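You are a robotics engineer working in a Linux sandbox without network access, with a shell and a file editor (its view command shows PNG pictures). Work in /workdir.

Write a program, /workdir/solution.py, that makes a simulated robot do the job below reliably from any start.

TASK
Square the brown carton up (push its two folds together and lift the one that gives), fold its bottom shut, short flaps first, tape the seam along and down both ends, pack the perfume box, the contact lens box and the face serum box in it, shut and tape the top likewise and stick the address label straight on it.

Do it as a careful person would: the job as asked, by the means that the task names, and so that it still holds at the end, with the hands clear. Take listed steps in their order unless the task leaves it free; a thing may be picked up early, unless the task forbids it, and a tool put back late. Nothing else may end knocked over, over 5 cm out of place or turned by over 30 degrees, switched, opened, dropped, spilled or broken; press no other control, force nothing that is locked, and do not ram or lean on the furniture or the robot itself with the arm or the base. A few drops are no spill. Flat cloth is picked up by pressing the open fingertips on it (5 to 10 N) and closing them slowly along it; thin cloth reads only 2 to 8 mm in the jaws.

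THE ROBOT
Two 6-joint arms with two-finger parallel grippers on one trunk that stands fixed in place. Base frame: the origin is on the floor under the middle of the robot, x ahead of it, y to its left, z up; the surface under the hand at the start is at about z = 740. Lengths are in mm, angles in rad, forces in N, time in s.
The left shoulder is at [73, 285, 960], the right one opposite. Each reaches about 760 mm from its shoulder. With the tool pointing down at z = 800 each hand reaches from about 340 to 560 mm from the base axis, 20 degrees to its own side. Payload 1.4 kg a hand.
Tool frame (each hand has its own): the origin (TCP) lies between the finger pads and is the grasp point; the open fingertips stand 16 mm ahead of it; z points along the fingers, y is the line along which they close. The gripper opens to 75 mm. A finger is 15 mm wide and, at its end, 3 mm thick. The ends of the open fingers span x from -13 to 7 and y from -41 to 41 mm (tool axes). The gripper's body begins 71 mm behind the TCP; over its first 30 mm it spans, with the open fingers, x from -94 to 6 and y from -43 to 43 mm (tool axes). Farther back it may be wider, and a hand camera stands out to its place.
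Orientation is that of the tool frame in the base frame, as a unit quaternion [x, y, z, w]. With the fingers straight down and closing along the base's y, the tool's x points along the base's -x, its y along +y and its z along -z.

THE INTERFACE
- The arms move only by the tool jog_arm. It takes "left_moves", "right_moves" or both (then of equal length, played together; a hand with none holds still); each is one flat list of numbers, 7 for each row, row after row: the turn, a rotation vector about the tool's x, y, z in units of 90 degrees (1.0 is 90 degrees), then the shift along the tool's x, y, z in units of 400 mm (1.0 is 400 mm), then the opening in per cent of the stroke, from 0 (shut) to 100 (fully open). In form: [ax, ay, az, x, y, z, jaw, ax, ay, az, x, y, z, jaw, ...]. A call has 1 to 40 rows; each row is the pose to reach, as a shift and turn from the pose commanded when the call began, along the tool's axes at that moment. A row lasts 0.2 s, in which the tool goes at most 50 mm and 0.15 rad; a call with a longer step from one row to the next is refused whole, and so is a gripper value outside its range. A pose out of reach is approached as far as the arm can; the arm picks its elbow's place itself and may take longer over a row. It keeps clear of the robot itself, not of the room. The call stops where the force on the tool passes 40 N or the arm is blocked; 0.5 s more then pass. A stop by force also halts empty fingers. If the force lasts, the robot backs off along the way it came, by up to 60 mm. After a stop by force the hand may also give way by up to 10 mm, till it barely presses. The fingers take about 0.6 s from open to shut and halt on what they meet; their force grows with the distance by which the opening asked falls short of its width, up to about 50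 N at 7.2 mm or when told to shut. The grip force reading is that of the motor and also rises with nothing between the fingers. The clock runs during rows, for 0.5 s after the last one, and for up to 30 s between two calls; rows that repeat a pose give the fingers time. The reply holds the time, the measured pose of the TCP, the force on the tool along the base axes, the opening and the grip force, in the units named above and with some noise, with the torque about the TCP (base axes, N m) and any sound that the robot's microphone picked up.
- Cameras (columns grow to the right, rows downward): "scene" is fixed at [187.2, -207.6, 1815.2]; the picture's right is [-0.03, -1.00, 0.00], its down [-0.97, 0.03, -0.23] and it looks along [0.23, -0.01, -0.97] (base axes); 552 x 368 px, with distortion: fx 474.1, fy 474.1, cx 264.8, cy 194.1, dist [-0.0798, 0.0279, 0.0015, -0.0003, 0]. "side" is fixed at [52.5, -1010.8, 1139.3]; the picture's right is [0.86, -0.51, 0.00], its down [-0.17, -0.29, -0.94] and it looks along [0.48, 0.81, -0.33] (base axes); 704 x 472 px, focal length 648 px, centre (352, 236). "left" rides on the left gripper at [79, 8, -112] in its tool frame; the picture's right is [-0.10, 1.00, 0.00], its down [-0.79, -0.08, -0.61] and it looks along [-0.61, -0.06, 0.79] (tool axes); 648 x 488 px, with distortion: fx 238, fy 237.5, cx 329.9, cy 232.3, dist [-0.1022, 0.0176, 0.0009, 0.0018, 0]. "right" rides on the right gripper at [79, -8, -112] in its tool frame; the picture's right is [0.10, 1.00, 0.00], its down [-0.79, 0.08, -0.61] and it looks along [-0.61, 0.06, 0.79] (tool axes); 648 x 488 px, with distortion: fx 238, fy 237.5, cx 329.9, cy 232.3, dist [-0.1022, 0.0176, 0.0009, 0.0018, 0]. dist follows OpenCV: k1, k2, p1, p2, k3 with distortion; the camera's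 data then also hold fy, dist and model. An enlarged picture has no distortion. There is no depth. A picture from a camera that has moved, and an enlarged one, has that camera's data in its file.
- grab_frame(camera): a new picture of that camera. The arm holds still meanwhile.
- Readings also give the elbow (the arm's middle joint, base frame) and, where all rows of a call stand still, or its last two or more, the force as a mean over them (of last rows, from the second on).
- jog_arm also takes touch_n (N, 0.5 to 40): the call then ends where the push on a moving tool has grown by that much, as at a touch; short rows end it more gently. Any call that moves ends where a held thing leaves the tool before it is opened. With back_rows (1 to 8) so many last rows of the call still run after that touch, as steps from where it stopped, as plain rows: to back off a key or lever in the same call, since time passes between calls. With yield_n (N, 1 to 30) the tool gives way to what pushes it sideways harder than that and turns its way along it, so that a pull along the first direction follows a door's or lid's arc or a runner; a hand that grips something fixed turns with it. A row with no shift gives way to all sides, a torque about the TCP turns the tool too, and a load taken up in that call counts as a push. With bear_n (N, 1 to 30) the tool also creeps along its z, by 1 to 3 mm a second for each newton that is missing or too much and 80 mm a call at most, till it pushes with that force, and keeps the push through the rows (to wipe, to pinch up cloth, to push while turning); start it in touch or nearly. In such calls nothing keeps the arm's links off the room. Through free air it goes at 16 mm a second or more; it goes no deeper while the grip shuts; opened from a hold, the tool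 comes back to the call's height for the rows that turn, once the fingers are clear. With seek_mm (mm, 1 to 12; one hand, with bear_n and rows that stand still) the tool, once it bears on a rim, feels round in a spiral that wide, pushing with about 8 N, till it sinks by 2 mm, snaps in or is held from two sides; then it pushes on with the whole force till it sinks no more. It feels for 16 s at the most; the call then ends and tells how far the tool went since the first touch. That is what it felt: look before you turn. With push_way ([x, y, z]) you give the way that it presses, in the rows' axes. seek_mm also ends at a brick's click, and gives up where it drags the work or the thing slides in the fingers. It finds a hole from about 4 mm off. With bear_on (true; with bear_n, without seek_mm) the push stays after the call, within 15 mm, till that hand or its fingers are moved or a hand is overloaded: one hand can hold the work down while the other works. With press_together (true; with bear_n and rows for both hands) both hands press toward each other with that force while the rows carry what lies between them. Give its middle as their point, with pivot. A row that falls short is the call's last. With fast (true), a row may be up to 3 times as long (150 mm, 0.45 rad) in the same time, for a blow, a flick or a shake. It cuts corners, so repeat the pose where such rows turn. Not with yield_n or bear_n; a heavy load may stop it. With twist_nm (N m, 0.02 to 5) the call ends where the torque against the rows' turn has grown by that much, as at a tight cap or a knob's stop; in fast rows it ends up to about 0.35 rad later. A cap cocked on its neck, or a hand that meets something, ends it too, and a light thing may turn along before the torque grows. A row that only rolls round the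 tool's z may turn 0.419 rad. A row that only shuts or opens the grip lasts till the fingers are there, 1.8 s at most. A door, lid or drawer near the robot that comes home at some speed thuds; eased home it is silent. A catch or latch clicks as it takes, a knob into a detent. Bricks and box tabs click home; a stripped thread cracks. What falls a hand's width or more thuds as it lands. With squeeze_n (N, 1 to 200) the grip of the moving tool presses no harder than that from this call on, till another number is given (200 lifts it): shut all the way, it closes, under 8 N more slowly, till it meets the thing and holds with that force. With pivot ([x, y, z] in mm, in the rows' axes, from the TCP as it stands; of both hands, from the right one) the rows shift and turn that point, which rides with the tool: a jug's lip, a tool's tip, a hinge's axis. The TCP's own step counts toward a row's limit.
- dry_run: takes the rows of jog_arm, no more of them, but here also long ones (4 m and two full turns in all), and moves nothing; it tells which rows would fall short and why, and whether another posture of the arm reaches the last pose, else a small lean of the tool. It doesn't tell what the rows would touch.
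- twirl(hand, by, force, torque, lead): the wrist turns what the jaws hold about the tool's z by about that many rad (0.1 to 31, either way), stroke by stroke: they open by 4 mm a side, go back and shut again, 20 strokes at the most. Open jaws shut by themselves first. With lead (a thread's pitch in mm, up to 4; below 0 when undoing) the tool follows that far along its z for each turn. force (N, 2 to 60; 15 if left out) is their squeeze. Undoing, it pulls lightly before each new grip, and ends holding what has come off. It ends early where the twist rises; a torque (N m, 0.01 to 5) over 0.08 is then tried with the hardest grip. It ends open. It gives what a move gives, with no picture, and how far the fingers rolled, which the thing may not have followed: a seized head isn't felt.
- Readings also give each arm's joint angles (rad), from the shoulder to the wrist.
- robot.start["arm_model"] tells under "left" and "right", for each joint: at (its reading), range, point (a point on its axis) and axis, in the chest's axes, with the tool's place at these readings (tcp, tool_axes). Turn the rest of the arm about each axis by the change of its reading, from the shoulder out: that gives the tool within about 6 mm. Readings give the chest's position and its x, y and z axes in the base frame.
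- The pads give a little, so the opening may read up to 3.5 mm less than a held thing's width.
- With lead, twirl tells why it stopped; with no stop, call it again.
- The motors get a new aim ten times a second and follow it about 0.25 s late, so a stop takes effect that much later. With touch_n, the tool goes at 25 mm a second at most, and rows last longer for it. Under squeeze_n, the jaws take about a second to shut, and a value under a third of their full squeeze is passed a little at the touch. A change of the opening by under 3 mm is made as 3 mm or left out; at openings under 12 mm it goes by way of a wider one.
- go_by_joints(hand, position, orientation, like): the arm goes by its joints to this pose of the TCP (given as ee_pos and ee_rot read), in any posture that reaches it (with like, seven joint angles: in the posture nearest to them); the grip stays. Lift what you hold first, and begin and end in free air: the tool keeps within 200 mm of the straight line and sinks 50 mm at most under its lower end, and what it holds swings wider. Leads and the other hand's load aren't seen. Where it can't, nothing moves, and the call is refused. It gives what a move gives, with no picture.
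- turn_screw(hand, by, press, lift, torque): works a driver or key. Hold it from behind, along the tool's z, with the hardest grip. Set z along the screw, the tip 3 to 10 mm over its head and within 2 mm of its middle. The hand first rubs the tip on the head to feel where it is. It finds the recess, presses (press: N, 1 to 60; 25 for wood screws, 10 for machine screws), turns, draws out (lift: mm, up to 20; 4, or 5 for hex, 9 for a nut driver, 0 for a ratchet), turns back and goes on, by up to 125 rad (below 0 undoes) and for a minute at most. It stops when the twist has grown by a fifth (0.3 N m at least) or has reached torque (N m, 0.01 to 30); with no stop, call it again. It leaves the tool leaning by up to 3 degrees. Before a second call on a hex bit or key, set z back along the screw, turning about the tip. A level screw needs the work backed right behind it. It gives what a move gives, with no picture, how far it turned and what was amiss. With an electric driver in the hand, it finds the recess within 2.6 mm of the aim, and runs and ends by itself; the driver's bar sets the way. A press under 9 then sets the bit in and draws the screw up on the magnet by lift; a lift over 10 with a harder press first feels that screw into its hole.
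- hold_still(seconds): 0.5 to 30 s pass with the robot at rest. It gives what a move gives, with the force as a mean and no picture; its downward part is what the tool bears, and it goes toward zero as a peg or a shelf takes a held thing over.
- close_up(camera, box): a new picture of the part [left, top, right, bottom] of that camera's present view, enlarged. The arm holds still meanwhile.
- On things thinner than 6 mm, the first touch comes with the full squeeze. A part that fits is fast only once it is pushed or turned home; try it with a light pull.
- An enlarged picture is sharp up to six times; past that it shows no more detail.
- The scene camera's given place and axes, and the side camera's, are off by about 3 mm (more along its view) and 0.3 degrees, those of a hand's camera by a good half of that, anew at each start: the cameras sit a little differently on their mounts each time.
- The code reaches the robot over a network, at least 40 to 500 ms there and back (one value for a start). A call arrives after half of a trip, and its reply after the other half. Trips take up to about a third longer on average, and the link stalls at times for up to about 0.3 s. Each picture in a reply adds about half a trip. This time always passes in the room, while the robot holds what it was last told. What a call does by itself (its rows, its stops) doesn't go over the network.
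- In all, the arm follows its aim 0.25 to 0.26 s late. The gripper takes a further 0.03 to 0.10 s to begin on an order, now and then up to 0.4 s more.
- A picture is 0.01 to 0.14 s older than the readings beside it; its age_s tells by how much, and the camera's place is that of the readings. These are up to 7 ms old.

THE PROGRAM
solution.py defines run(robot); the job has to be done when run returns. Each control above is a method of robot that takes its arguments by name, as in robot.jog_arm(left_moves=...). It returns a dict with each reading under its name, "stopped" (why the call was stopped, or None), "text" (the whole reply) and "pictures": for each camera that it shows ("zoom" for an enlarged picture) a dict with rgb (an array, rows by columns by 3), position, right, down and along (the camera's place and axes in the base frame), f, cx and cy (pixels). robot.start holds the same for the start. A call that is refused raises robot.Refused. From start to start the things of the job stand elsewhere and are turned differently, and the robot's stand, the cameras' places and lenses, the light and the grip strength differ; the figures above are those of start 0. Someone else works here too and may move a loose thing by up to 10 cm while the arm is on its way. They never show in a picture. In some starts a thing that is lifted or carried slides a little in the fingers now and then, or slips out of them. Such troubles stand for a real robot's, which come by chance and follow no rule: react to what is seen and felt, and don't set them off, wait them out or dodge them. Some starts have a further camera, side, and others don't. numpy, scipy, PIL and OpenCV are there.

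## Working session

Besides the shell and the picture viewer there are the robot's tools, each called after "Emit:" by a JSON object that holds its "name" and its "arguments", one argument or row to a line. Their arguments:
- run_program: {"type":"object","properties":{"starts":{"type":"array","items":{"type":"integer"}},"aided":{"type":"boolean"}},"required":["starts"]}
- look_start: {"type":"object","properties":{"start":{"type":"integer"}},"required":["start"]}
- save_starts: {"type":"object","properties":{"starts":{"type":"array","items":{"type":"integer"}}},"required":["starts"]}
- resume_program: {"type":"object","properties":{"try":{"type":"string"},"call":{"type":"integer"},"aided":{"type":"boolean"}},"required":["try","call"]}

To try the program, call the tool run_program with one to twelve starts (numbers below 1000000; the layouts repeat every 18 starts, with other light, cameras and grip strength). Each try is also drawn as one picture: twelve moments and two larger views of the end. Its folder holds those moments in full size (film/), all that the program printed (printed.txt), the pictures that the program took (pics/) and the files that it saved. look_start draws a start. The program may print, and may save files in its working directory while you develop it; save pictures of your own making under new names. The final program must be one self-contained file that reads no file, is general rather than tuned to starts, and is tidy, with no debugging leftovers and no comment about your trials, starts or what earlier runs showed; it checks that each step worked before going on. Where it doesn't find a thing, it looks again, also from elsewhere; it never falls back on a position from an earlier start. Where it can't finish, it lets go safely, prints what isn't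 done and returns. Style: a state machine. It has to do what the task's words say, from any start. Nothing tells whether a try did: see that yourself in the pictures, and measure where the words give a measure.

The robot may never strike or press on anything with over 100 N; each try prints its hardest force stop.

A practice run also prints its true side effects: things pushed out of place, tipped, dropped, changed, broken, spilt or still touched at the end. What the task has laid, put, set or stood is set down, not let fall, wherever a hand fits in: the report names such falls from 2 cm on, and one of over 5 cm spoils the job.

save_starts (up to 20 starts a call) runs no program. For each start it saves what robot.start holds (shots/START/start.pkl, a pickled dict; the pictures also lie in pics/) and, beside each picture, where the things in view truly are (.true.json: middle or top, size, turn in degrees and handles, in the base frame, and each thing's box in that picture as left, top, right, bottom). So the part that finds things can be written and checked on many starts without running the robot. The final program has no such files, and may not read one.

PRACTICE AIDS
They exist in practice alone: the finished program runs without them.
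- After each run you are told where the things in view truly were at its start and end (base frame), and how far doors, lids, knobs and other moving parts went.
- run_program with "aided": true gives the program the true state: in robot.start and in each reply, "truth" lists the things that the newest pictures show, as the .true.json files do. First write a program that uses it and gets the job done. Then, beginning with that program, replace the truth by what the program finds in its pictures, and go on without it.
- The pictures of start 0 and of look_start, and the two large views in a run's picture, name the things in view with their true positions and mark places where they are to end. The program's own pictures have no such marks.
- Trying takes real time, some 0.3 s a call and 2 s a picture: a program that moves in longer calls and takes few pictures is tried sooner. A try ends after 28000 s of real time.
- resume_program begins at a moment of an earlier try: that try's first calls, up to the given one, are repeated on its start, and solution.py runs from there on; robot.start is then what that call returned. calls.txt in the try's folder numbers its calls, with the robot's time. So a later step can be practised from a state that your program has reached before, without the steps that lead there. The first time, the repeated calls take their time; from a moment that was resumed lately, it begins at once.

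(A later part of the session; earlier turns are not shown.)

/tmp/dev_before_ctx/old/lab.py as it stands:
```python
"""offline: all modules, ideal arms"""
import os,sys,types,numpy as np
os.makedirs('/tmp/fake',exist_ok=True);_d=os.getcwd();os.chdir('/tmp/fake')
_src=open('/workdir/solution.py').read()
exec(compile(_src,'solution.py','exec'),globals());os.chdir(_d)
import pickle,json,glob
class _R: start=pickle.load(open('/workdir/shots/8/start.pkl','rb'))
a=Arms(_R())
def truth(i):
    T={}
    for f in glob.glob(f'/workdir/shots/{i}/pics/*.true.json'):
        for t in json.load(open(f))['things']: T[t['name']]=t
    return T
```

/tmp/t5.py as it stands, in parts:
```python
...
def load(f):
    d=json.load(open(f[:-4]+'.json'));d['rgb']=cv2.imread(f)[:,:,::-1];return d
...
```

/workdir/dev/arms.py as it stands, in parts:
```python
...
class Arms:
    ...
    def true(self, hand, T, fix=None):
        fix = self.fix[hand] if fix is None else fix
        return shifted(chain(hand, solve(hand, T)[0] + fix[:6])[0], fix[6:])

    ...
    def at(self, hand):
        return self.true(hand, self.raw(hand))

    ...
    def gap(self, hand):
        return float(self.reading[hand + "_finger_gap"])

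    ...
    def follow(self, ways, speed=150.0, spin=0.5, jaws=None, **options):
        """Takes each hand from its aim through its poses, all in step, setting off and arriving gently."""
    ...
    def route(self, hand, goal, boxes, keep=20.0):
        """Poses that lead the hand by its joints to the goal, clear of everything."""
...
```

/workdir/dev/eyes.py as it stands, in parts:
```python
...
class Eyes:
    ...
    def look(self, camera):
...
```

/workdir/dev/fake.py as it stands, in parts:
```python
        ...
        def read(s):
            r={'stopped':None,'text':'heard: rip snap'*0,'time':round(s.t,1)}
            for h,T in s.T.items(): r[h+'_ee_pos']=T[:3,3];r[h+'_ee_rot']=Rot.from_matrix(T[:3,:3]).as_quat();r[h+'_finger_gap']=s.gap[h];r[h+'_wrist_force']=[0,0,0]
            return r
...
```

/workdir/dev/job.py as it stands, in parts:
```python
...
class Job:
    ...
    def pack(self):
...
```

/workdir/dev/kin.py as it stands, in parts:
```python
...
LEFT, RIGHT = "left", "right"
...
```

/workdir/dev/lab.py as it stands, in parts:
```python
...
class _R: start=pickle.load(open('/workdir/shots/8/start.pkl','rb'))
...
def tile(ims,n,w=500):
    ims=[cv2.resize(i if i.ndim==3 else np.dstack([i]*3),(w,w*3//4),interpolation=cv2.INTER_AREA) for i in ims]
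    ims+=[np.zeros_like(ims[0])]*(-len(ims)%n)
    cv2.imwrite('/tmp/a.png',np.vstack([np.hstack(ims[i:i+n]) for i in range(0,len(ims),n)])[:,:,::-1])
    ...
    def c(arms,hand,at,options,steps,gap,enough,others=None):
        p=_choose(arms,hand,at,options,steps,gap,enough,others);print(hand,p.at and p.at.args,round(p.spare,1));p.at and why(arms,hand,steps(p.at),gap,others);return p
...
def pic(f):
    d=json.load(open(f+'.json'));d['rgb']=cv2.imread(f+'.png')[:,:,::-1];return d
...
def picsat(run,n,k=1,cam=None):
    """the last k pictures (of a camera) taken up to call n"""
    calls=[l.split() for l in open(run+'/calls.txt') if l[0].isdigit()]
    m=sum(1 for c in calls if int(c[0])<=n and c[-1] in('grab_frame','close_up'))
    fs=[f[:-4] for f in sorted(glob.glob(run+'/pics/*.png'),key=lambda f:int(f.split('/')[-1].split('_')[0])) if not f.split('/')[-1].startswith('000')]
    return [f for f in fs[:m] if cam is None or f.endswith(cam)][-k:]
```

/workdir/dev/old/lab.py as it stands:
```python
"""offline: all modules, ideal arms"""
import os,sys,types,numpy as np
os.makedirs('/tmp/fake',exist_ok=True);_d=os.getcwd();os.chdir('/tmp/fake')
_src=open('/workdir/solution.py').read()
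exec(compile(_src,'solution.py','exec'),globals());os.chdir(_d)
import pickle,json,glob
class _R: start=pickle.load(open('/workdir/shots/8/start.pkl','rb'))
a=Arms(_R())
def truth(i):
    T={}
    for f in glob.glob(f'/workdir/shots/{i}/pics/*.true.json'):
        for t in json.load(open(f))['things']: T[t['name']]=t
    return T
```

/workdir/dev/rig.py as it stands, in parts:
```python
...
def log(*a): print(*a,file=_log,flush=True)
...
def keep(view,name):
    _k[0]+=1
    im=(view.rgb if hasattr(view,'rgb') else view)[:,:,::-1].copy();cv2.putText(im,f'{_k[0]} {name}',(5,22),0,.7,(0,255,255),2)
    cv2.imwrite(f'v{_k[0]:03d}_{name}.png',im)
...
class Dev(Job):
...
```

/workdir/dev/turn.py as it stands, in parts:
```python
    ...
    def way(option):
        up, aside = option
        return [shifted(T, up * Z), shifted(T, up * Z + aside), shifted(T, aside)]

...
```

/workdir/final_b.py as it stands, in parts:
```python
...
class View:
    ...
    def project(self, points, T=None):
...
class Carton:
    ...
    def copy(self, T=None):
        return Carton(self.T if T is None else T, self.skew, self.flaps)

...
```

```bash
cd /workdir && cat dev/pack.py; grep -n "travel(" dev/*.py | grep -v "guarded=False" | cut -c1-170
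```

```text
# ---------------------------------------------------------------- the goods

FLOOR, OFF_MIDDLE, PACKING_PITCH = TABLE + 2 * BOARD, 30.0, 20.0
OVER_CARTON = TABLE + 225
# Grips on a box, as (pitch, distance from its middle, end toward the camera, roll).
PACKING_GRIP = [(PACKING_PITCH, OFF_MIDDLE, end, 0) for end in (1, -1)]
LEVEL_GRIP, ROLLED_GRIP = (choices((10, 20, -5, -20, 35, -35), (0, OFF_MIDDLE, -OFF_MIDDLE), (1, -1), rolls) for rolls in ((0,), (9, -9)))
# For each box in turn: where it goes in across the carton, and where the fingers then begin to sweep it aside.
LANES, MIDDLE_LANE = ((12, -16), (-12, 20), (1, None)), 5.0


def over(axis, point, pitch, roll=0.0):
    """The tool over a point, its camera toward a level axis and its top leaning away from that by pitch."""
    return pose(rot(axis, roll * DEG + 1e-9) @ rot(np.cross(Z, axis), -pitch * DEG + 1e-9) @ frame(-Z, axis), point)


def grip_height(half):
    return max(2 * half[2] - 8, 22)


def good_posture(arms, places, half, boxes, hand=LEFT, grips=PACKING_GRIP):
    """A grip on a box that lies at each of these places in turn; at(place, height)."""

    def at(option, B, up=0):
        pitch, off, end, roll = option
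        point = B[:3, 3] + (grip_height(half) - half[2] + up) * Z
        return over(end * B[:3, 0], point + off * end * B[:3, 0], pitch, roll)

    return choose(arms, hand, at, grips, lambda at: [(at(B, up), boxes, []) for B in places for up in (0, 70)], 2 * half[1] + 22, 8)


def pick(arms, eyes, hand, name, box, at, boxes):
    """Closes in on a box, keeping it in view, and lifts it. Returns it as it lay."""
    B, half = box
    arms.grip(hand, min(2 * half[1] + 24, STROKE), squeeze_n=200)
    arms.travel(hand, at(B, 70), boxes + [box], keep=15, guarded=False)
    for heights in ((34,), (17, 8, 0), ()):
        view = eyes.look(hand)
        seen, share = fit_good(view, name, (B, half))
        note("good", name, seen[0][:2, 3] - B[:2, 3], seen[1], share, coloured(view, GOODS[name][0], *seen), coloured(view, GOODS[name][0], B, half))
        seen = seen if share > 0.35 else (B, half)
        there = apart(seen[0], B)[0] < 20 and coloured(view, GOODS[name][0], *seen) > (0.7 if heights else 0.25)
        B, half = seen if heights else (B, half)
        if not there or not arms.lower(hand, [at(B, up) for up in heights]):
            raise Trouble(f"the {name} isn't where it was")
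    arms.settle({hand: at(B)}, tries=1)
    arms.grip(hand, 0, squeeze_n=8)
    note("gripped", arms.gap(hand))
    if abs(arms.gap(hand) - 2 * half[1] + 1) > 6:
        raise Trouble(f"the fingers missed the {name}")
    arms.load[hand] = carried(inv(B) @ at(B), np.array([(x, 0, 0, 23) for x in np.linspace(-1, 1, 4) * (half[0] - 18)]))
    arms.move(hand, at(B, 70), speed=70)
    return B, half


def box_balls(B, half):
    return carried(inv(B), np.array([(x * (half[0] - half[1] / 2), 0, 0, half[1]) for x in np.linspace(-1, 1, 5)]))


def push_posture(arms, hand, B, half, far, boxes):
    """Fingertips behind a box that is to be pushed so far along its length; at(distance gone, height)."""
    way = B[:3, 0] * np.sign(far)

    def at(option, gone, up=0):
        return placed(over(way, B[:3, 3], *option)[:3, :3], B[:3, 3] + (gone - half[0]) * way + (12 + up - half[2]) * Z, (5, 0, 16))

    return choose(arms, hand, at, choices((10, 25, 0, 40), (0, 12, -12, 25, -25)),
                  lambda at: [(at(*stop), boxes, []) for stop in ((-20, 70), (-20, 0), (abs(far), 0), (abs(far), 70))], 14, 8)


def push_box(arms, hand, box, far, boxes):
    at = need(push_posture(arms, hand, *box, far, boxes), "push a box")
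    arms.grip(hand, 14, squeeze_n=200)
    arms.travel(hand, at(-20, 70), boxes + [box], keep=15, guarded=False)
    if arms.lower(hand, [at(-20, up) for up in (35, 20, 8, 0)]):
        arms.move(hand, at(abs(far)), at(abs(far) - 10), speed=40)
    arms.back_off(hand, Z)


def release(arms, hand, opening):
    arms.grip(hand, opening, squeeze_n=200)
    arms.load[hand] = None


def set_aside(arms, hand, at, B, half, boxes):
    """Sets the held box down on the table at B."""
    arms.travel(hand, at(B, 70), boxes, keep=15, guarded=False)
    arms.settle({hand: at(B, 70)}, tries=1)
    arms.lower(hand, [shifted(arms.aim(hand), -down * Z) for down in (40, 60, 70)], 50)
    release(arms, hand, 2 * half[1] + 20)
    arms.back_off(hand, Z)


def in_carton(K, across, z):
    """The left hand in the open carton, so far beyond its middle."""
    point = vec(*K.middle[:2], z) + across * K.far - (OFF_MIDDLE + 3) * K.left
    return over(-K.left, point, PACKING_PITCH, 10 + 0.38 * across)


def packing_spare(arms, K, boxes):
    sides = K.without(*[(BOTTOM, i) for i in range(4)])
    steps = [(in_carton(K, across, z), boxes, sides) for across in (12, -12) for z in (OVER_CARTON, 860, FLOOR + 24)]
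    return score(arms, LEFT, steps, 46, None, 20, -np.inf) - 2


class Packer:
    """The left hand in the open carton; its stops are (across, z), as in in_carton."""

    def __init__(self, arms, K, across, boxes):
        self.arms, self.K, self.across = arms, K, across
        above = in_carton(K, across, OVER_CARTON)
        arms.travel(LEFT, above, boxes + K.panels(), keep=10)
        arms.settle({LEFT: above}, tries=1)
        self.trim = arms.aim(LEFT) @ inv(above)

    def poses(self, stops):
        return [self.trim @ in_carton(self.K, *stop) for stop in stops]

    def go(self, *stops, **options):
        self.arms.move(LEFT, *self.poses(stops), **options)

    def enter(self, height, asides):
        """Goes down to that height, trying some lanes beside its own. Tells whether it got there."""
        lower, lane = partial(self.arms.lower, LEFT), self.across
        if not lower(self.poses((lane, z) for z in np.linspace(OVER_CARTON, height + 60, 8)[1:])):
            self.leave()
            raise Trouble("the hand has met a flap")
        for aside in asides:
            self.go((self.across, height + 60), (lane + aside, height + 60), speed=70)
            self.across = lane + aside
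            if lower(self.poses((self.across, height + up) for up in (45, 35, 25, 16, 8))):
                self.go((self.across, height), speed=70)
                return True
        return False

    def sweep(self):
        """Opens the fingers toward the middle lane, which pushes the boxes to the long walls."""
        self.go((MIDDLE_LANE, FLOOR + 26), speed=30, jaws={LEFT: 40})
        self.arms.grip(LEFT, 56)
        self.arms.grip(LEFT, 48)

    def leave(self):
        self.go((MIDDLE_LANE, OVER_CARTON), speed=100)


def put_in(arms, K, half, lane, boxes, on_top):
    """Sets the held box down in the carton, on top of others only if that is allowed, and sweeps it aside unless it is the last."""
    across, beside = lane
    packer, height = Packer(arms, K, across, boxes), FLOOR + grip_height(half)
    free = packer.enter(height, (0, -7, 7))
    note("in", packer.across - across, free, arms.miss(LEFT, in_carton(K, packer.across, height)), arms.gap(LEFT))
    if free or on_top:
        release(arms, LEFT, 2 * half[1] + 9)
    if free and beside is not None:
        packer.go((packer.across, FLOOR + 58), speed=60)
        arms.grip(LEFT, 0)
        packer.go((beside, FLOOR + 58), (beside, FLOOR + 26), speed=50)
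        packer.sweep()
    packer.leave()
    if not (free or on_top):
        raise Trouble("the boxes in the carton leave no room")


def make_room(arms, K, boxes):
    arms.grip(LEFT, 0, squeeze_n=200)
    packer = Packer(arms, K, MIDDLE_LANE, boxes)
    if packer.enter(FLOOR + 26, (0, -14, 14, -26)):
        packer.sweep()
    packer.leave()


def packed(view, K):
    """The goods that a picture shows in the carton, where it is dark and the walls' light makes them browner."""
    inside = face(pose(frame(Z, K.left), K.middle), -95, 95, -70, 70, -15)
    masks = {name: view.mask(colour, 0.05) | view.mask(0.7 * vec(*colour) + 0.3 * vec(*BROWN_BOARD, 0), 0.05)
             for name, (colour, _) in GOODS.items()}
    note("packed", [shows(view, masks[name], inside)[0] for name in GOODS])
    return [name for name in GOODS if shows(view, masks[name], inside)[0] > 0.03]
dev/arms.py:313:    def travel(self, hand, goal, boxes, keep=20.0, guarded=True, low=False):
dev/fold.py:111:    arms.travel(hand, above, boxes, keep=12)
dev/job.py:339:                arms.travel(hand, T, self.around())
dev/label.py:60:    arms.travel(hand, at(L, 45), boxes, keep=12)
dev/label.py:92:    arms.travel(hand, way[0], around, keep=20)
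dev/pack.py:113:        arms.travel(LEFT, above, boxes + K.panels(), keep=10)
dev/square.py:62:        arms.travel(hand, at[hand](0, 45), boxes + K.panels(), keep=12)
dev/square.py:147:            arms.travel(hand, self.at[hand](point + 45 * Z), self.boxes + self.K.panels(), keep=12)
dev/tape.py:113:        arms.travel(LEFT, at(75), self.boxes + self.K.panels(), keep=10)
dev/tape.py:165:        arms.travel(RIGHT, self.aim(-160, -START, -30), self.boxes + self.K.panels(), keep=20, low=True)
dev/turn.py:89:        arms.travel(hand, at[hand](0, 22), boxes + K.panels(), keep=12)
dev/turn.py:184:    arms.travel(hand, at(0, 55), boxes + K.panels(), keep=10)
```

```bash
cd /workdir && cat > /tmp/t.py <<'E'
exec(open('/workdir/dev/lab.py').read())
r='runs/102_start6020'
fs=picsat(r,521,3,'zoom')+picsat(r,530,1,'zoom');print(fs)
tile([pic(f)['rgb'] for f in fs],4,400)
E
python3 /tmp/t.py
```

```text
['runs/102_start6020/pics/555_zoom', 'runs/102_start6020/pics/557_zoom', 'runs/102_start6020/pics/571_zoom', 'runs/102_start6020/pics/580_zoom']
```

View /tmp/a.png

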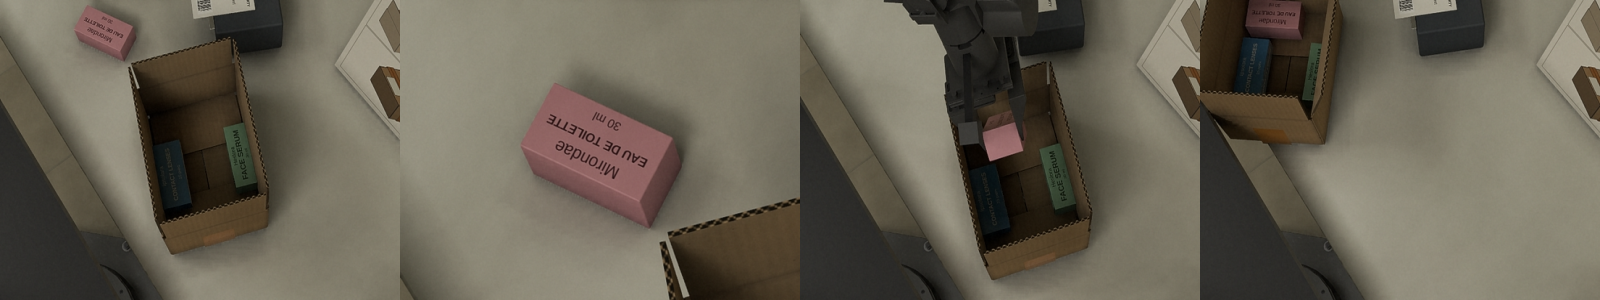

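```bash
cd /workdir; sed -n '510,528p' runs/102_start6020/calls.txt | cut -c1-150; cat runs/102_start6020/printed.txt | tail -20 | cut -c1-250; python3 - <<'E'
import json,glob
for f in glob.glob('/workdir/shots/8/pics/*scene*.true.json'):
    for t in json.load(open(f))['things']:
        if 'box' in t['name']: print(t)
E
grep -h "gripped\|  . in " runs/097_*/log.txt runs/102_*/log.txt | grep " in " | awk '{print $3,$4}' | sort | uniq -c
```

```text
510 947.1 s grab_frame
511 948.7 s jog_arm
512 948.9 s grab_frame
513 950.2 s jog_arm
514 951.1 s jog_arm
515 952.0 s jog_arm
516 952.2 s grab_frame
517 953.3 s jog_arm
518 956.5 s jog_arm
519 958.6 s jog_arm
520 964.2 s jog_arm
521 964.4 s close_up
522 964.9 s close_up
523 965.2 s close_up
524 970.9 s jog_arm
525 972.0 s jog_arm
526 973.0 s jog_arm
527 974.3 s jog_arm
528 976.4 s jog_arm
pack: the carton has been moved
fold_shorts: no room to carry the carton
fold_shorts: no room to carry the carton
fold_shorts: no room to carry the carton
fold_shorts: no room to carry the carton
fold_shorts: no room to carry the carton
fold_shorts: no room to carry the carton
fold_shorts: I didn't manage to fold the right short flap of the top
{'name': 'perfume box', 'centre': [357.0, 194.0, 758.0], 'size': [88.0, 46.0, 36.0], 'yaw': 119.0, 'tilt': 0, 'foot_top_z': [740.0, 776.0], 'box': [125, 190, 162, 222]}
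{'name': 'contact lens box', 'centre': [272.0, 184.0, 753.0], 'size': [96.0, 44.0, 26.0], 'yaw': 95.0, 'tilt': 0, 'foot_top_z': [740.0, 766.0], 'box': [130, 225, 168, 247]}
{'name': 'face serum box', 'centre': [526.0, 264.0, 757.0], 'size': [92.0, 34.0, 34.0], 'yaw': -100.0, 'tilt': 0, 'foot_top_z': [740.0, 774.0], 'box': [111, 146, 138, 161]}
     62 0 True
      5 7 False
```

```bash
cd /workdir && cat > /tmp/t.py <<'E'
exec(open('/workdir/dev/lab.py').read())
ims=[]
for r in sorted(glob.glob('runs/102_*')+glob.glob('runs/097_*')):
    L=open(r+'/log.txt').read().split('\n')
    ns=[int(l.split()[1][2:]) for l in L if l.startswith('pack n=')]
    calls=[l.split() for l in open(r+'/calls.txt') if l[0].isdigit()]
    if len(ns)<3: continue
    a_,b_=ns[-2] if len(ns)>3 else ns[-1],ns[-1] if len(ns)>3 else ns[-1]+60
    z=[int(c[0]) for c in calls if a_<int(c[0])<=b_ and c[-1]=='close_up']
    if not z: continue
    im=pic(picsat(r,z[-1],1,'zoom')[0])['rgb'].copy();cv2.putText(im,r[-4:],(5,60),0,2,(255,0,0),3);ims.append(im)
tile(ims,7,230)
E
python3 /tmp/t.py
```

```text
(no output)
```

View /tmp/a.png

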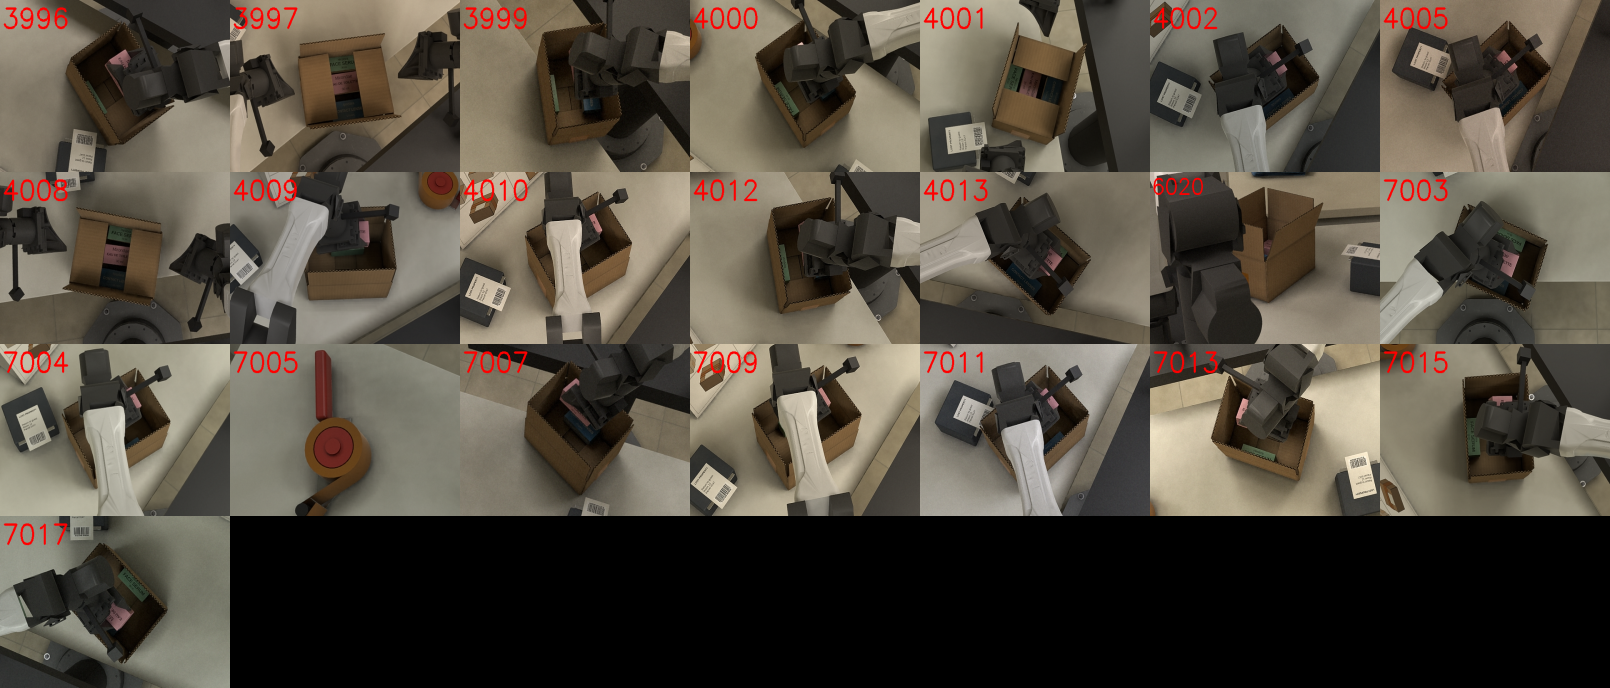

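```bash
cd /workdir && cat dev/main.py mk.sh && cat > dev/main.py <<'E'
def run(robot):
    J=Dev(robot,resume=('102_start6020',487))
    a=J.arms;tr=a.travel
    def snap(tag):
        keep(J.eyes.look(LEFT),tag);p=a.at(LEFT)[:3,3]
        c=J.side.project(p);k=130*J.side.f[0]/np.linalg.norm(J.side.T[:3,3]-p);w,h=J.side.size
        keep(J.robot.close_up(camera='side',box=[int(x) for x in(max(0,c[0]-k*1.3),max(0,c[1]-k),min(w,c[0]+k*1.3),min(h,c[1]+k))])['pictures']['zoom']['rgb'],tag)
    def travel(hand,goal,boxes,keep=20.,guarded=True,low=False):
        if a.load[LEFT] is None: return tr(hand,goal,boxes,keep,guarded,low)
        snap('lifted');way=a.route(hand,goal,boxes,keep);log(len(way),[T[:3,3].round() for T in way[::3]])
        for part in (way[:len(way)//3],way[len(way)//3:2*len(way)//3],way[2*len(way)//3:]):
            a.follow({hand:part},220,.65);snap('way')
        raise SystemExit
    a.travel=travel
    try: J.pack()
    except SystemExit: pass
E
./mk.sh; cat /tmp/mc_out.txt
```

```text
def run(robot):
    Dev(robot).run()
#!/bin/bash
cd /workdir/dev; cat kin.py cam.py body.py flat.py carton.py sight.py things.py arms.py moves.py eyes.py square.py turn.py fold.py gun.py tape.py pack.py label.py job.py rig.py main.py > ../solution.py; cd ..; python3 -m py_compile solution.py
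```

Emit:
{"name": "resume_program", "arguments": {
  "try": "102_start6020",
  "call": 487
}}

```text
start 6020: the program ran to its end; ended at 969 s after 43 calls; force stops 0; side effects: lp scent is still touched; picture: runs/103_start6020/film.png
truly, at the start (base frame, mm): brown carton middle [340.0, -108.0, 742.0], turned -79.0 degrees; perfume box middle [357.0, 194.0, 758.0], turned 119.0 degrees; brown carton inside top [296.0, -117.0, 818.0], turned -79.0 degrees; contact lens box middle [272.0, 184.0, 753.0], turned 95.0 degrees; face serum box middle [526.0, 264.0, 757.0], turned -100.0 degrees; address label middle [535.0, 101.0, 815.0], turned -118.0 degrees; brown carton left wall middle [334.0, -79.0, 748.0], turned to 2.0 degrees (shut 90.0, open 0.0); brown carton left bottom flap middle [251.0, -96.0, 748.0], turned to 0.0 degrees (shut 90.0, open 0.0); brown carton front bottom flap middle [253.0, -126.0, 742.0], turned to 0.0 degrees (shut 90.0, open 0.0); brown carton left top flap middle [417.0, -62.0, 748.0], turned to 0.0 degrees (shut 90.0, open 0.0); brown carton front top flap middle [427.0, -91.0, 742.0], turned to 0.0 degrees (shut 90.0, open 0.0); brown carton back wall middle [370.0, -255.0, 751.0], turned to 178.0 degrees (shut 90.0, open 0.0); brown carton back bottom flap middle [283.0, -273.0, 751.0], turned to 0.0 degrees (shut 90.0, open 0.0); brown carton back top flap middle [457.0, -238.0, 751.0], turned to 0.0 degrees (shut 90.0, open 0.0); brown carton right wall middle [376.0, -285.0, 744.0], turned to 2.0 degrees (shut 90.0, open 0.0); brown carton right bottom flap middle [293.0, -302.0, 744.0], turned to -0.0 degrees (shut 90.0, open 0.0)
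truly, at the end (base frame, mm): brown carton middle [441.0, -131.0, 792.0], turned -112.0 degrees; perfume box middle [371.0, -94.0, 924.0], turned -125.0 degrees; brown carton inside top [369.0, -103.0, 748.0], turned -112.0 degrees; contact lens box middle [318.0, -88.0, 760.0], turned 68.0 degrees; face serum box middle [421.0, -128.0, 764.0], turned 68.0 degrees; address label middle [535.0, 101.0, 815.0], turned -118.0 degrees; brown carton back top flap middle [297.0, -79.0, 881.0], turned to 1.1 degrees (shut 90.0, open 0.0); brown carton front top flap middle [441.0, -131.0, 881.0], turned to 0.3 degrees (shut 90.0, open 0.0); brown carton right top flap middle [330.0, -204.0, 877.0], turned to -0.0 degrees (shut 90.0, open 0.0); brown carton left top flap middle [408.0, -6.0, 877.0], turned to 1.7 degrees (shut 90.0, open 0.0); brown carton back wall middle [297.0, -78.0, 792.0], turned to 91.5 degrees (shut 90.0, open 0.0); brown carton right wall middle [329.0, -204.0, 792.0], turned to 88.5 degrees (shut 90.0, open 0.0); brown carton left wall middle [408.0, -5.0, 792.0], turned to 88.5 degrees (shut 90.0, open 0.0); brown carton back bottom flap middle [332.0, -92.0, 742.0], turned to 90.2 degrees (shut 90.0, open 0.0); brown carton front bottom flap middle [405.0, -117.0, 742.0], turned to 90.2 degrees (shut 90.0, open 0.0); brown carton right bottom flap middle [343.0, -168.0, 746.0], turned to 89.9 degrees (shut 90.0, open 0.0)
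truly, parts that move: brown carton left wall turns from 90 (shut) to 0 (open) degrees: 2 at the start, 2 to 135 on the way, 88.5 at the end; brown carton left bottom flap turns from 90 (shut) to 0 (open) degrees: 0 at the start, 0 to 141 on the way, 89.9 at the end; brown carton front bottom flap turns from 90 (shut) to 0 (open) degrees: 0 at the start, -25.7 to 90.3 on the way, 90.2 at the end; brown carton left top flap turns from 90 (shut) to 0 (open) degrees: 0 at the start, 0 to 1.7 on the way, 1.7 at the end; brown carton front top flap turns from 90 (shut) to 0 (open) degrees: 0 at the start, 0 to 1.6 on the way, 0.3 at the end; brown carton back wall turns from 90 (shut) to 0 (open) degrees: 178 at the start, 45 to 178 on the way, 91.5 at the end; brown carton back bottom flap turns from 90 (shut) to 0 (open) degrees: 0 at the start, -14.9 to 90.3 on the way, 90.2 at the end; brown carton back top flap turns from 90 (shut) to 0 (open) degrees: 0 at the start, 0 to 4 on the way, 1.1 at the end
```

```bash
cd /workdir && tail -5 runs/103_start6020/log.txt | cut -c1-600; cat > /tmp/t.py <<'E'
exec(open('/workdir/dev/lab.py').read())
fs=sorted(glob.glob('runs/103_start6020/v*_lifted.png')+glob.glob('runs/103_start6020/v*_way.png'))
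tile([cv2.imread(f)[:,:,::-1] for f in fs[::2]+fs[1::2]],4,380)
E
python3 /tmp/t.py
```

```text
  . good perfume box [-7.6  1.2] [44. 23. 18.] 0.93 1.0 0.85
  . good perfume box [ 0.2 -0.8] [44. 23. 18.] 0.74 1.0 1.0
  . good perfume box [0.8 0.5] [44. 23. 18.] 0.53 1.0 1.0
  . gripped 46.4
63 [array([330., 221., 855.]), array([310., 219., 905.]), array([284., 221., 953.]), array([277., 211., 968.]), array([280., 192., 967.]), array([284., 173., 966.]), array([288., 153., 966.]), array([292., 132., 967.]), array([297., 110., 968.]), array([302.,  89., 969.]), array([307.,  67., 972.]), array([313.,  45., 975.]), array([318.,  23., 979.]), array([324.,   1., 984.]), array([330., -20., 990.]), array([336., -41., 996.]), array([ 342.,  -61., 1004.]), array([ 348.,  -80., 1011.]), array([ 353.,  -98., 1019.]), array([ 358., -110., 1015.]), array([ 358., -111.,  985.])]
```

View /tmp/a.png

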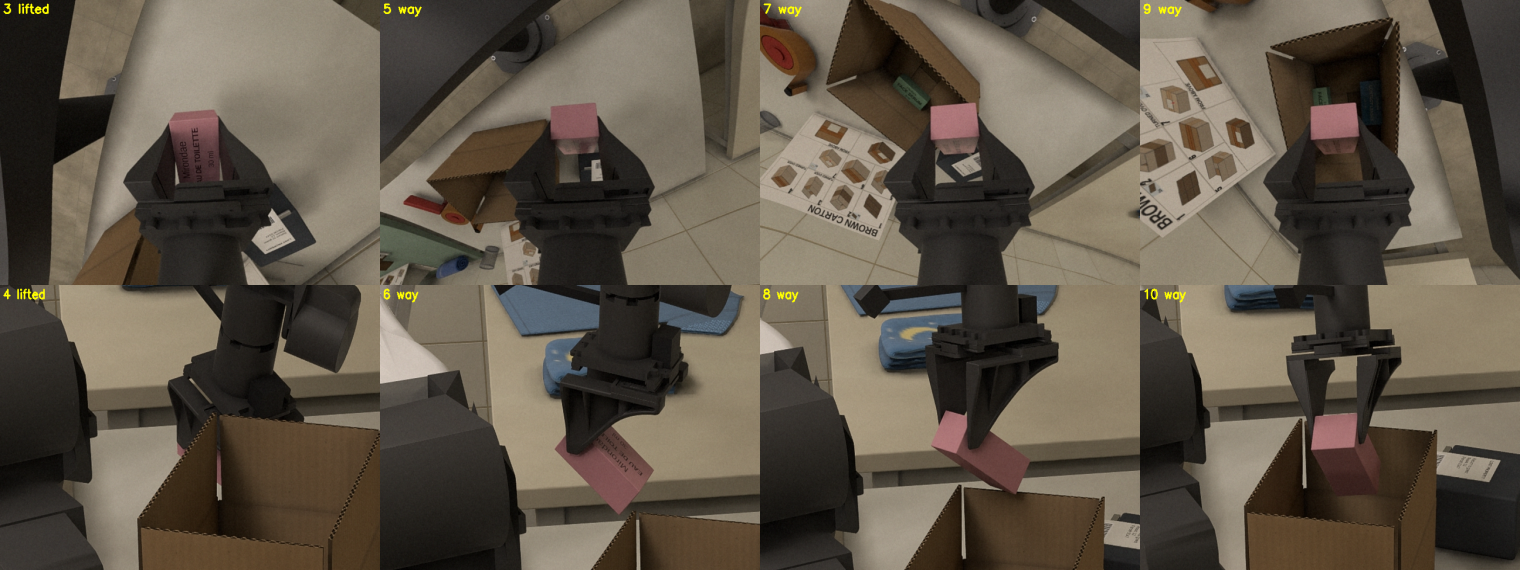

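```bash
cd /workdir && ls runs/102_start7003/pack*.ck && cat > dev/main.py <<'E'
def run(robot):
    J=Dev(robot,resume=('102_start7003',PACKN))
    a=J.arms;g=a.grip;F={"face serum box":16,"contact lens box":26,"perfume box":45}
    def grip(hand,opening,**k):
        if k.get('squeeze_n')==8 and J.good_held:
            g(hand,opening,squeeze_n=F[J.good_held[0]]);log('grip',J.good_held[0],a.reading['left_grasp_force'],a.gap(hand))
        else: g(hand,opening,**k)
    a.grip=grip
    for _ in range(3): J.pack()
E
N=$(ls runs/102_start7003/pack*.ck | sed 's/.*pack_//;s/.ck//' | sort -n | head -1); sed -i "s/PACKN/$N/" dev/main.py; ./mk.sh; echo $N; cat /tmp/mc_out.txt
```

```text
runs/102_start7003/pack_724.ck
runs/102_start7003/pack_748.ck
runs/102_start7003/pack_792.ck
runs/102_start7003/pack_836.ck
runs/102_start7003/pack_896.ck
724
23 L5 1292s someone gun [ 609.6 -575.3] | need carry the carton -1 | need fold a long flap -1
41 L5 1285s need fold a long flap -1
```

Emit:
{"name": "resume_program", "arguments": {
  "try": "102_start7003",
  "call": 724
}}

```text
start 7003: the program crashed; ended at 1455 s after 100 calls; force stops 0; side effects: none; picture: runs/104_start7003/film.png
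truly, at the start (base frame, mm): brown carton middle [529.0, -151.0, 742.0], turned -72.0 degrees; perfume box middle [381.0, 36.0, 758.0], turned -178.0 degrees; brown carton inside top [486.0, -165.0, 818.0], turned -72.0 degrees; contact lens box middle [420.0, 220.0, 753.0], turned 142.0 degrees; face serum box middle [490.0, 38.0, 757.0], turned 33.0 degrees; address label middle [618.0, 68.0, 815.0], turned -68.0 degrees; brown carton left bottom flap middle [439.0, -149.0, 748.0], turned to 0.0 degrees (shut 90.0, open 0.0); brown carton front bottom flap middle [444.0, -179.0, 742.0], turned to 0.0 degrees (shut 90.0, open 0.0); brown carton left wall middle [520.0, -123.0, 748.0], turned to 2.0 degrees (shut 90.0, open 0.0); brown carton back bottom flap middle [490.0, -321.0, 751.0], turned to 0.0 degrees (shut 90.0, open 0.0); brown carton right bottom flap middle [503.0, -349.0, 744.0], turned to -0.0 degrees (shut 90.0, open 0.0); brown carton back wall middle [575.0, -294.0, 751.0], turned to 178.0 degrees (shut 90.0, open 0.0); brown carton left top flap middle [601.0, -97.0, 748.0], turned to 0.0 degrees (shut 90.0, open 0.0); brown carton front top flap middle [613.0, -124.0, 742.0], turned to 0.0 degrees (shut 90.0, open 0.0); brown carton back top flap middle [659.0, -267.0, 751.0], turned to 0.0 degrees (shut 90.0, open 0.0); label feeder middle [649.0, 80.0, 777.0], turned -68.0 degrees
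truly, at the end (base frame, mm): brown carton middle [437.0, -89.0, 792.0], turned -113.0 degrees; perfume box middle [375.0, 340.0, 758.0], turned -178.0 degrees; brown carton inside top [367.0, -59.0, 748.0], turned -113.0 degrees; contact lens box middle [314.0, -46.0, 760.0], turned -113.0 degrees; face serum box middle [415.0, -93.0, 764.0], turned 67.0 degrees; address label middle [618.0, 68.0, 815.0], turned -68.0 degrees; brown carton left wall middle [407.0, 37.0, 792.0], turned to 87.4 degrees (shut 90.0, open 0.0); brown carton left top flap middle [408.0, 38.0, 877.0], turned to -1.3 degrees (shut 90.0, open 0.0); brown carton left bottom flap middle [394.0, 1.0, 746.0], turned to 89.9 degrees (shut 90.0, open 0.0); brown carton back wall middle [293.0, -34.0, 792.0], turned to 92.6 degrees (shut 90.0, open 0.0); brown carton back top flap middle [294.0, -35.0, 881.0], turned to 1.1 degrees (shut 90.0, open 0.0); brown carton back bottom flap middle [329.0, -49.0, 742.0], turned to 90.2 degrees (shut 90.0, open 0.0); label feeder middle [649.0, 80.0, 777.0], turned -68.0 degrees; brown carton front bottom flap middle [402.0, -74.0, 742.0], turned to 90.2 degrees (shut 90.0, open 0.0); red tape gun middle [524.0, -550.0, 769.0], turned 35.0 degrees; brown carton front top flap middle [437.0, -89.0, 881.0], turned to 0.2 degrees (shut 90.0, open 0.0)
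truly, parts that move: brown carton left bottom flap turns from 90 (shut) to 0 (open) degrees: 0 at the start, 0 to 141.9 on the way, 89.9 at the end; brown carton front bottom flap turns from 90 (shut) to 0 (open) degrees: 0 at the start, -24 to 90.3 on the way, 90.2 at the end; brown carton left wall turns from 90 (shut) to 0 (open) degrees: 2 at the start, 2 to 135 on the way, 87.4 at the end; brown carton back bottom flap turns from 90 (shut) to 0 (open) degrees: 0 at the start, -25.3 to 90.3 on the way, 90.2 at the end; brown carton right bottom flap turns from 90 (shut) to 0 (open) degrees: -0 at the start, -0 to 148.5 on the way, 89.9 at the end; brown carton back wall turns from 90 (shut) to 0 (open) degrees: 178 at the start, 45 to 178 on the way, 92.6 at the end; brown carton left top flap turns from 90 (shut) to 0 (open) degrees: 0 at the start, -1.3 to 0 on the way, -1.3 at the end; brown carton front top flap turns from 90 (shut) to 0 (open) degrees: 0 at the start, -0.5 to 6.7 on the way, 0.2 at the end
Traceback (most recent call last):
  File "solution.py", line 3355, in run
    for _ in range(3): J.pack()
                       ~~~~~~^^
  File "solution.py", line 3134, in pack
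    self.take(name, LEFT, posture)
    ~~~~~~~~~^^^^^^^^^^^^^^^^^^^^^
  File "solution.py", line 2926, in take
    self.goods[name] = pick(self.arms, self.eyes, hand, name, self.goods[name], at, self.everything(name))
                       ~~~~^^^^^^^^^^^^^^^^^^^^^^^^^^^^^^^^^^^^^^^^^^^^^^^^^^^^^^^^^^^^^^^^^^^^^^^^^^^^^^^
  File "solution.py", line 2359, in pick
    arms.move(hand, at(B, 70), speed=70)
    ~~~~~~~~~^^^^^^^^^^^^^^^^^^^^^^^^^^^
  File "solution.py", line 990, in move
    self.follow({hand: way}, **options)
    ~~~~~~~~~~~^^^^^^^^^^^^^^^^^^^^^^^^
  File "solution.py", line 987, in follow
    self.play(paths, jaws, **options)
    ~~~~~~~~~^^^^^^^^^^^^^^^^^^^^^^^^
  File "solution.py", line 950, in play
    raise Stopped(why.split(";")[0])
<run_path>.Stopped: stopped in row 7 (left hand): the held thing left the tool
```

```bash
cd /workdir && grep -B3 -A1 "in 7 False" runs/097_*/log.txt runs/102_*/log.txt | grep -v "good " | cut -c1-170; cat runs/104_start7003/log.txt | grep -v "good \|seen" | cut -c1-200
```

```text
runs/097_start4005/log.txt-  . gripped 45.9
runs/097_start4005/log.txt:  . in 7 False [ 1.1 -8.3 26.8] 46.2
runs/097_start4005/log.txt-!! pack the boxes in the carton leave no room ['put_in'] 1034
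--
runs/097_start4009/log.txt-  . gripped 46.0
runs/097_start4009/log.txt:  . in 7 False [-0.6 -7.9 24.8] 46.5
runs/097_start4009/log.txt-!! pack the boxes in the carton leave no room ['put_in'] 581
--
runs/097_start4010/log.txt-  . gripped 46.0
runs/097_start4010/log.txt:  . in 7 False [ 1.5 -6.9 32.3] 45.8
runs/097_start4010/log.txt-!! pack the boxes in the carton leave no room ['put_in'] 618
--
runs/097_start4012/log.txt-  . gripped 46.0
runs/097_start4012/log.txt:  . in 7 False [-0.6 -5.9 12.3] 46.0
runs/097_start4012/log.txt-!! pack the boxes in the carton leave no room ['put_in'] 607
--
runs/102_start7009/log.txt-  . gripped 45.9
runs/102_start7009/log.txt:  . in 7 False [ 0.9 -8.9 42. ] 45.9
runs/102_start7009/log.txt-!! pack the boxes in the carton leave no room ['put_in'] 631
  . aside contact lens box left [10  0  1  0] [385. 170.] 4
grip contact lens box 25.6 42.7
  . gripped 42.7
grip contact lens box 21.9 42.8
  . gripped 42.8
  . in 0 True [-0.2 -2.9  5.7] 42.8
  . packed [np.float64(0.1864406779661017), np.float64(0.06779661016949153), np.float64(0.0)]
  . inside ['face serum box', 'contact lens box']
  . place 370 -55 U yaw -22 skew 90 [1 2 2 0] -0.08
grip perfume box 42.9 45.7
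  . gripped 45.7
   TEXT[824] stopped in row 7 (left hand): the held thing left the tool; the commanded pose is now the measured one
```

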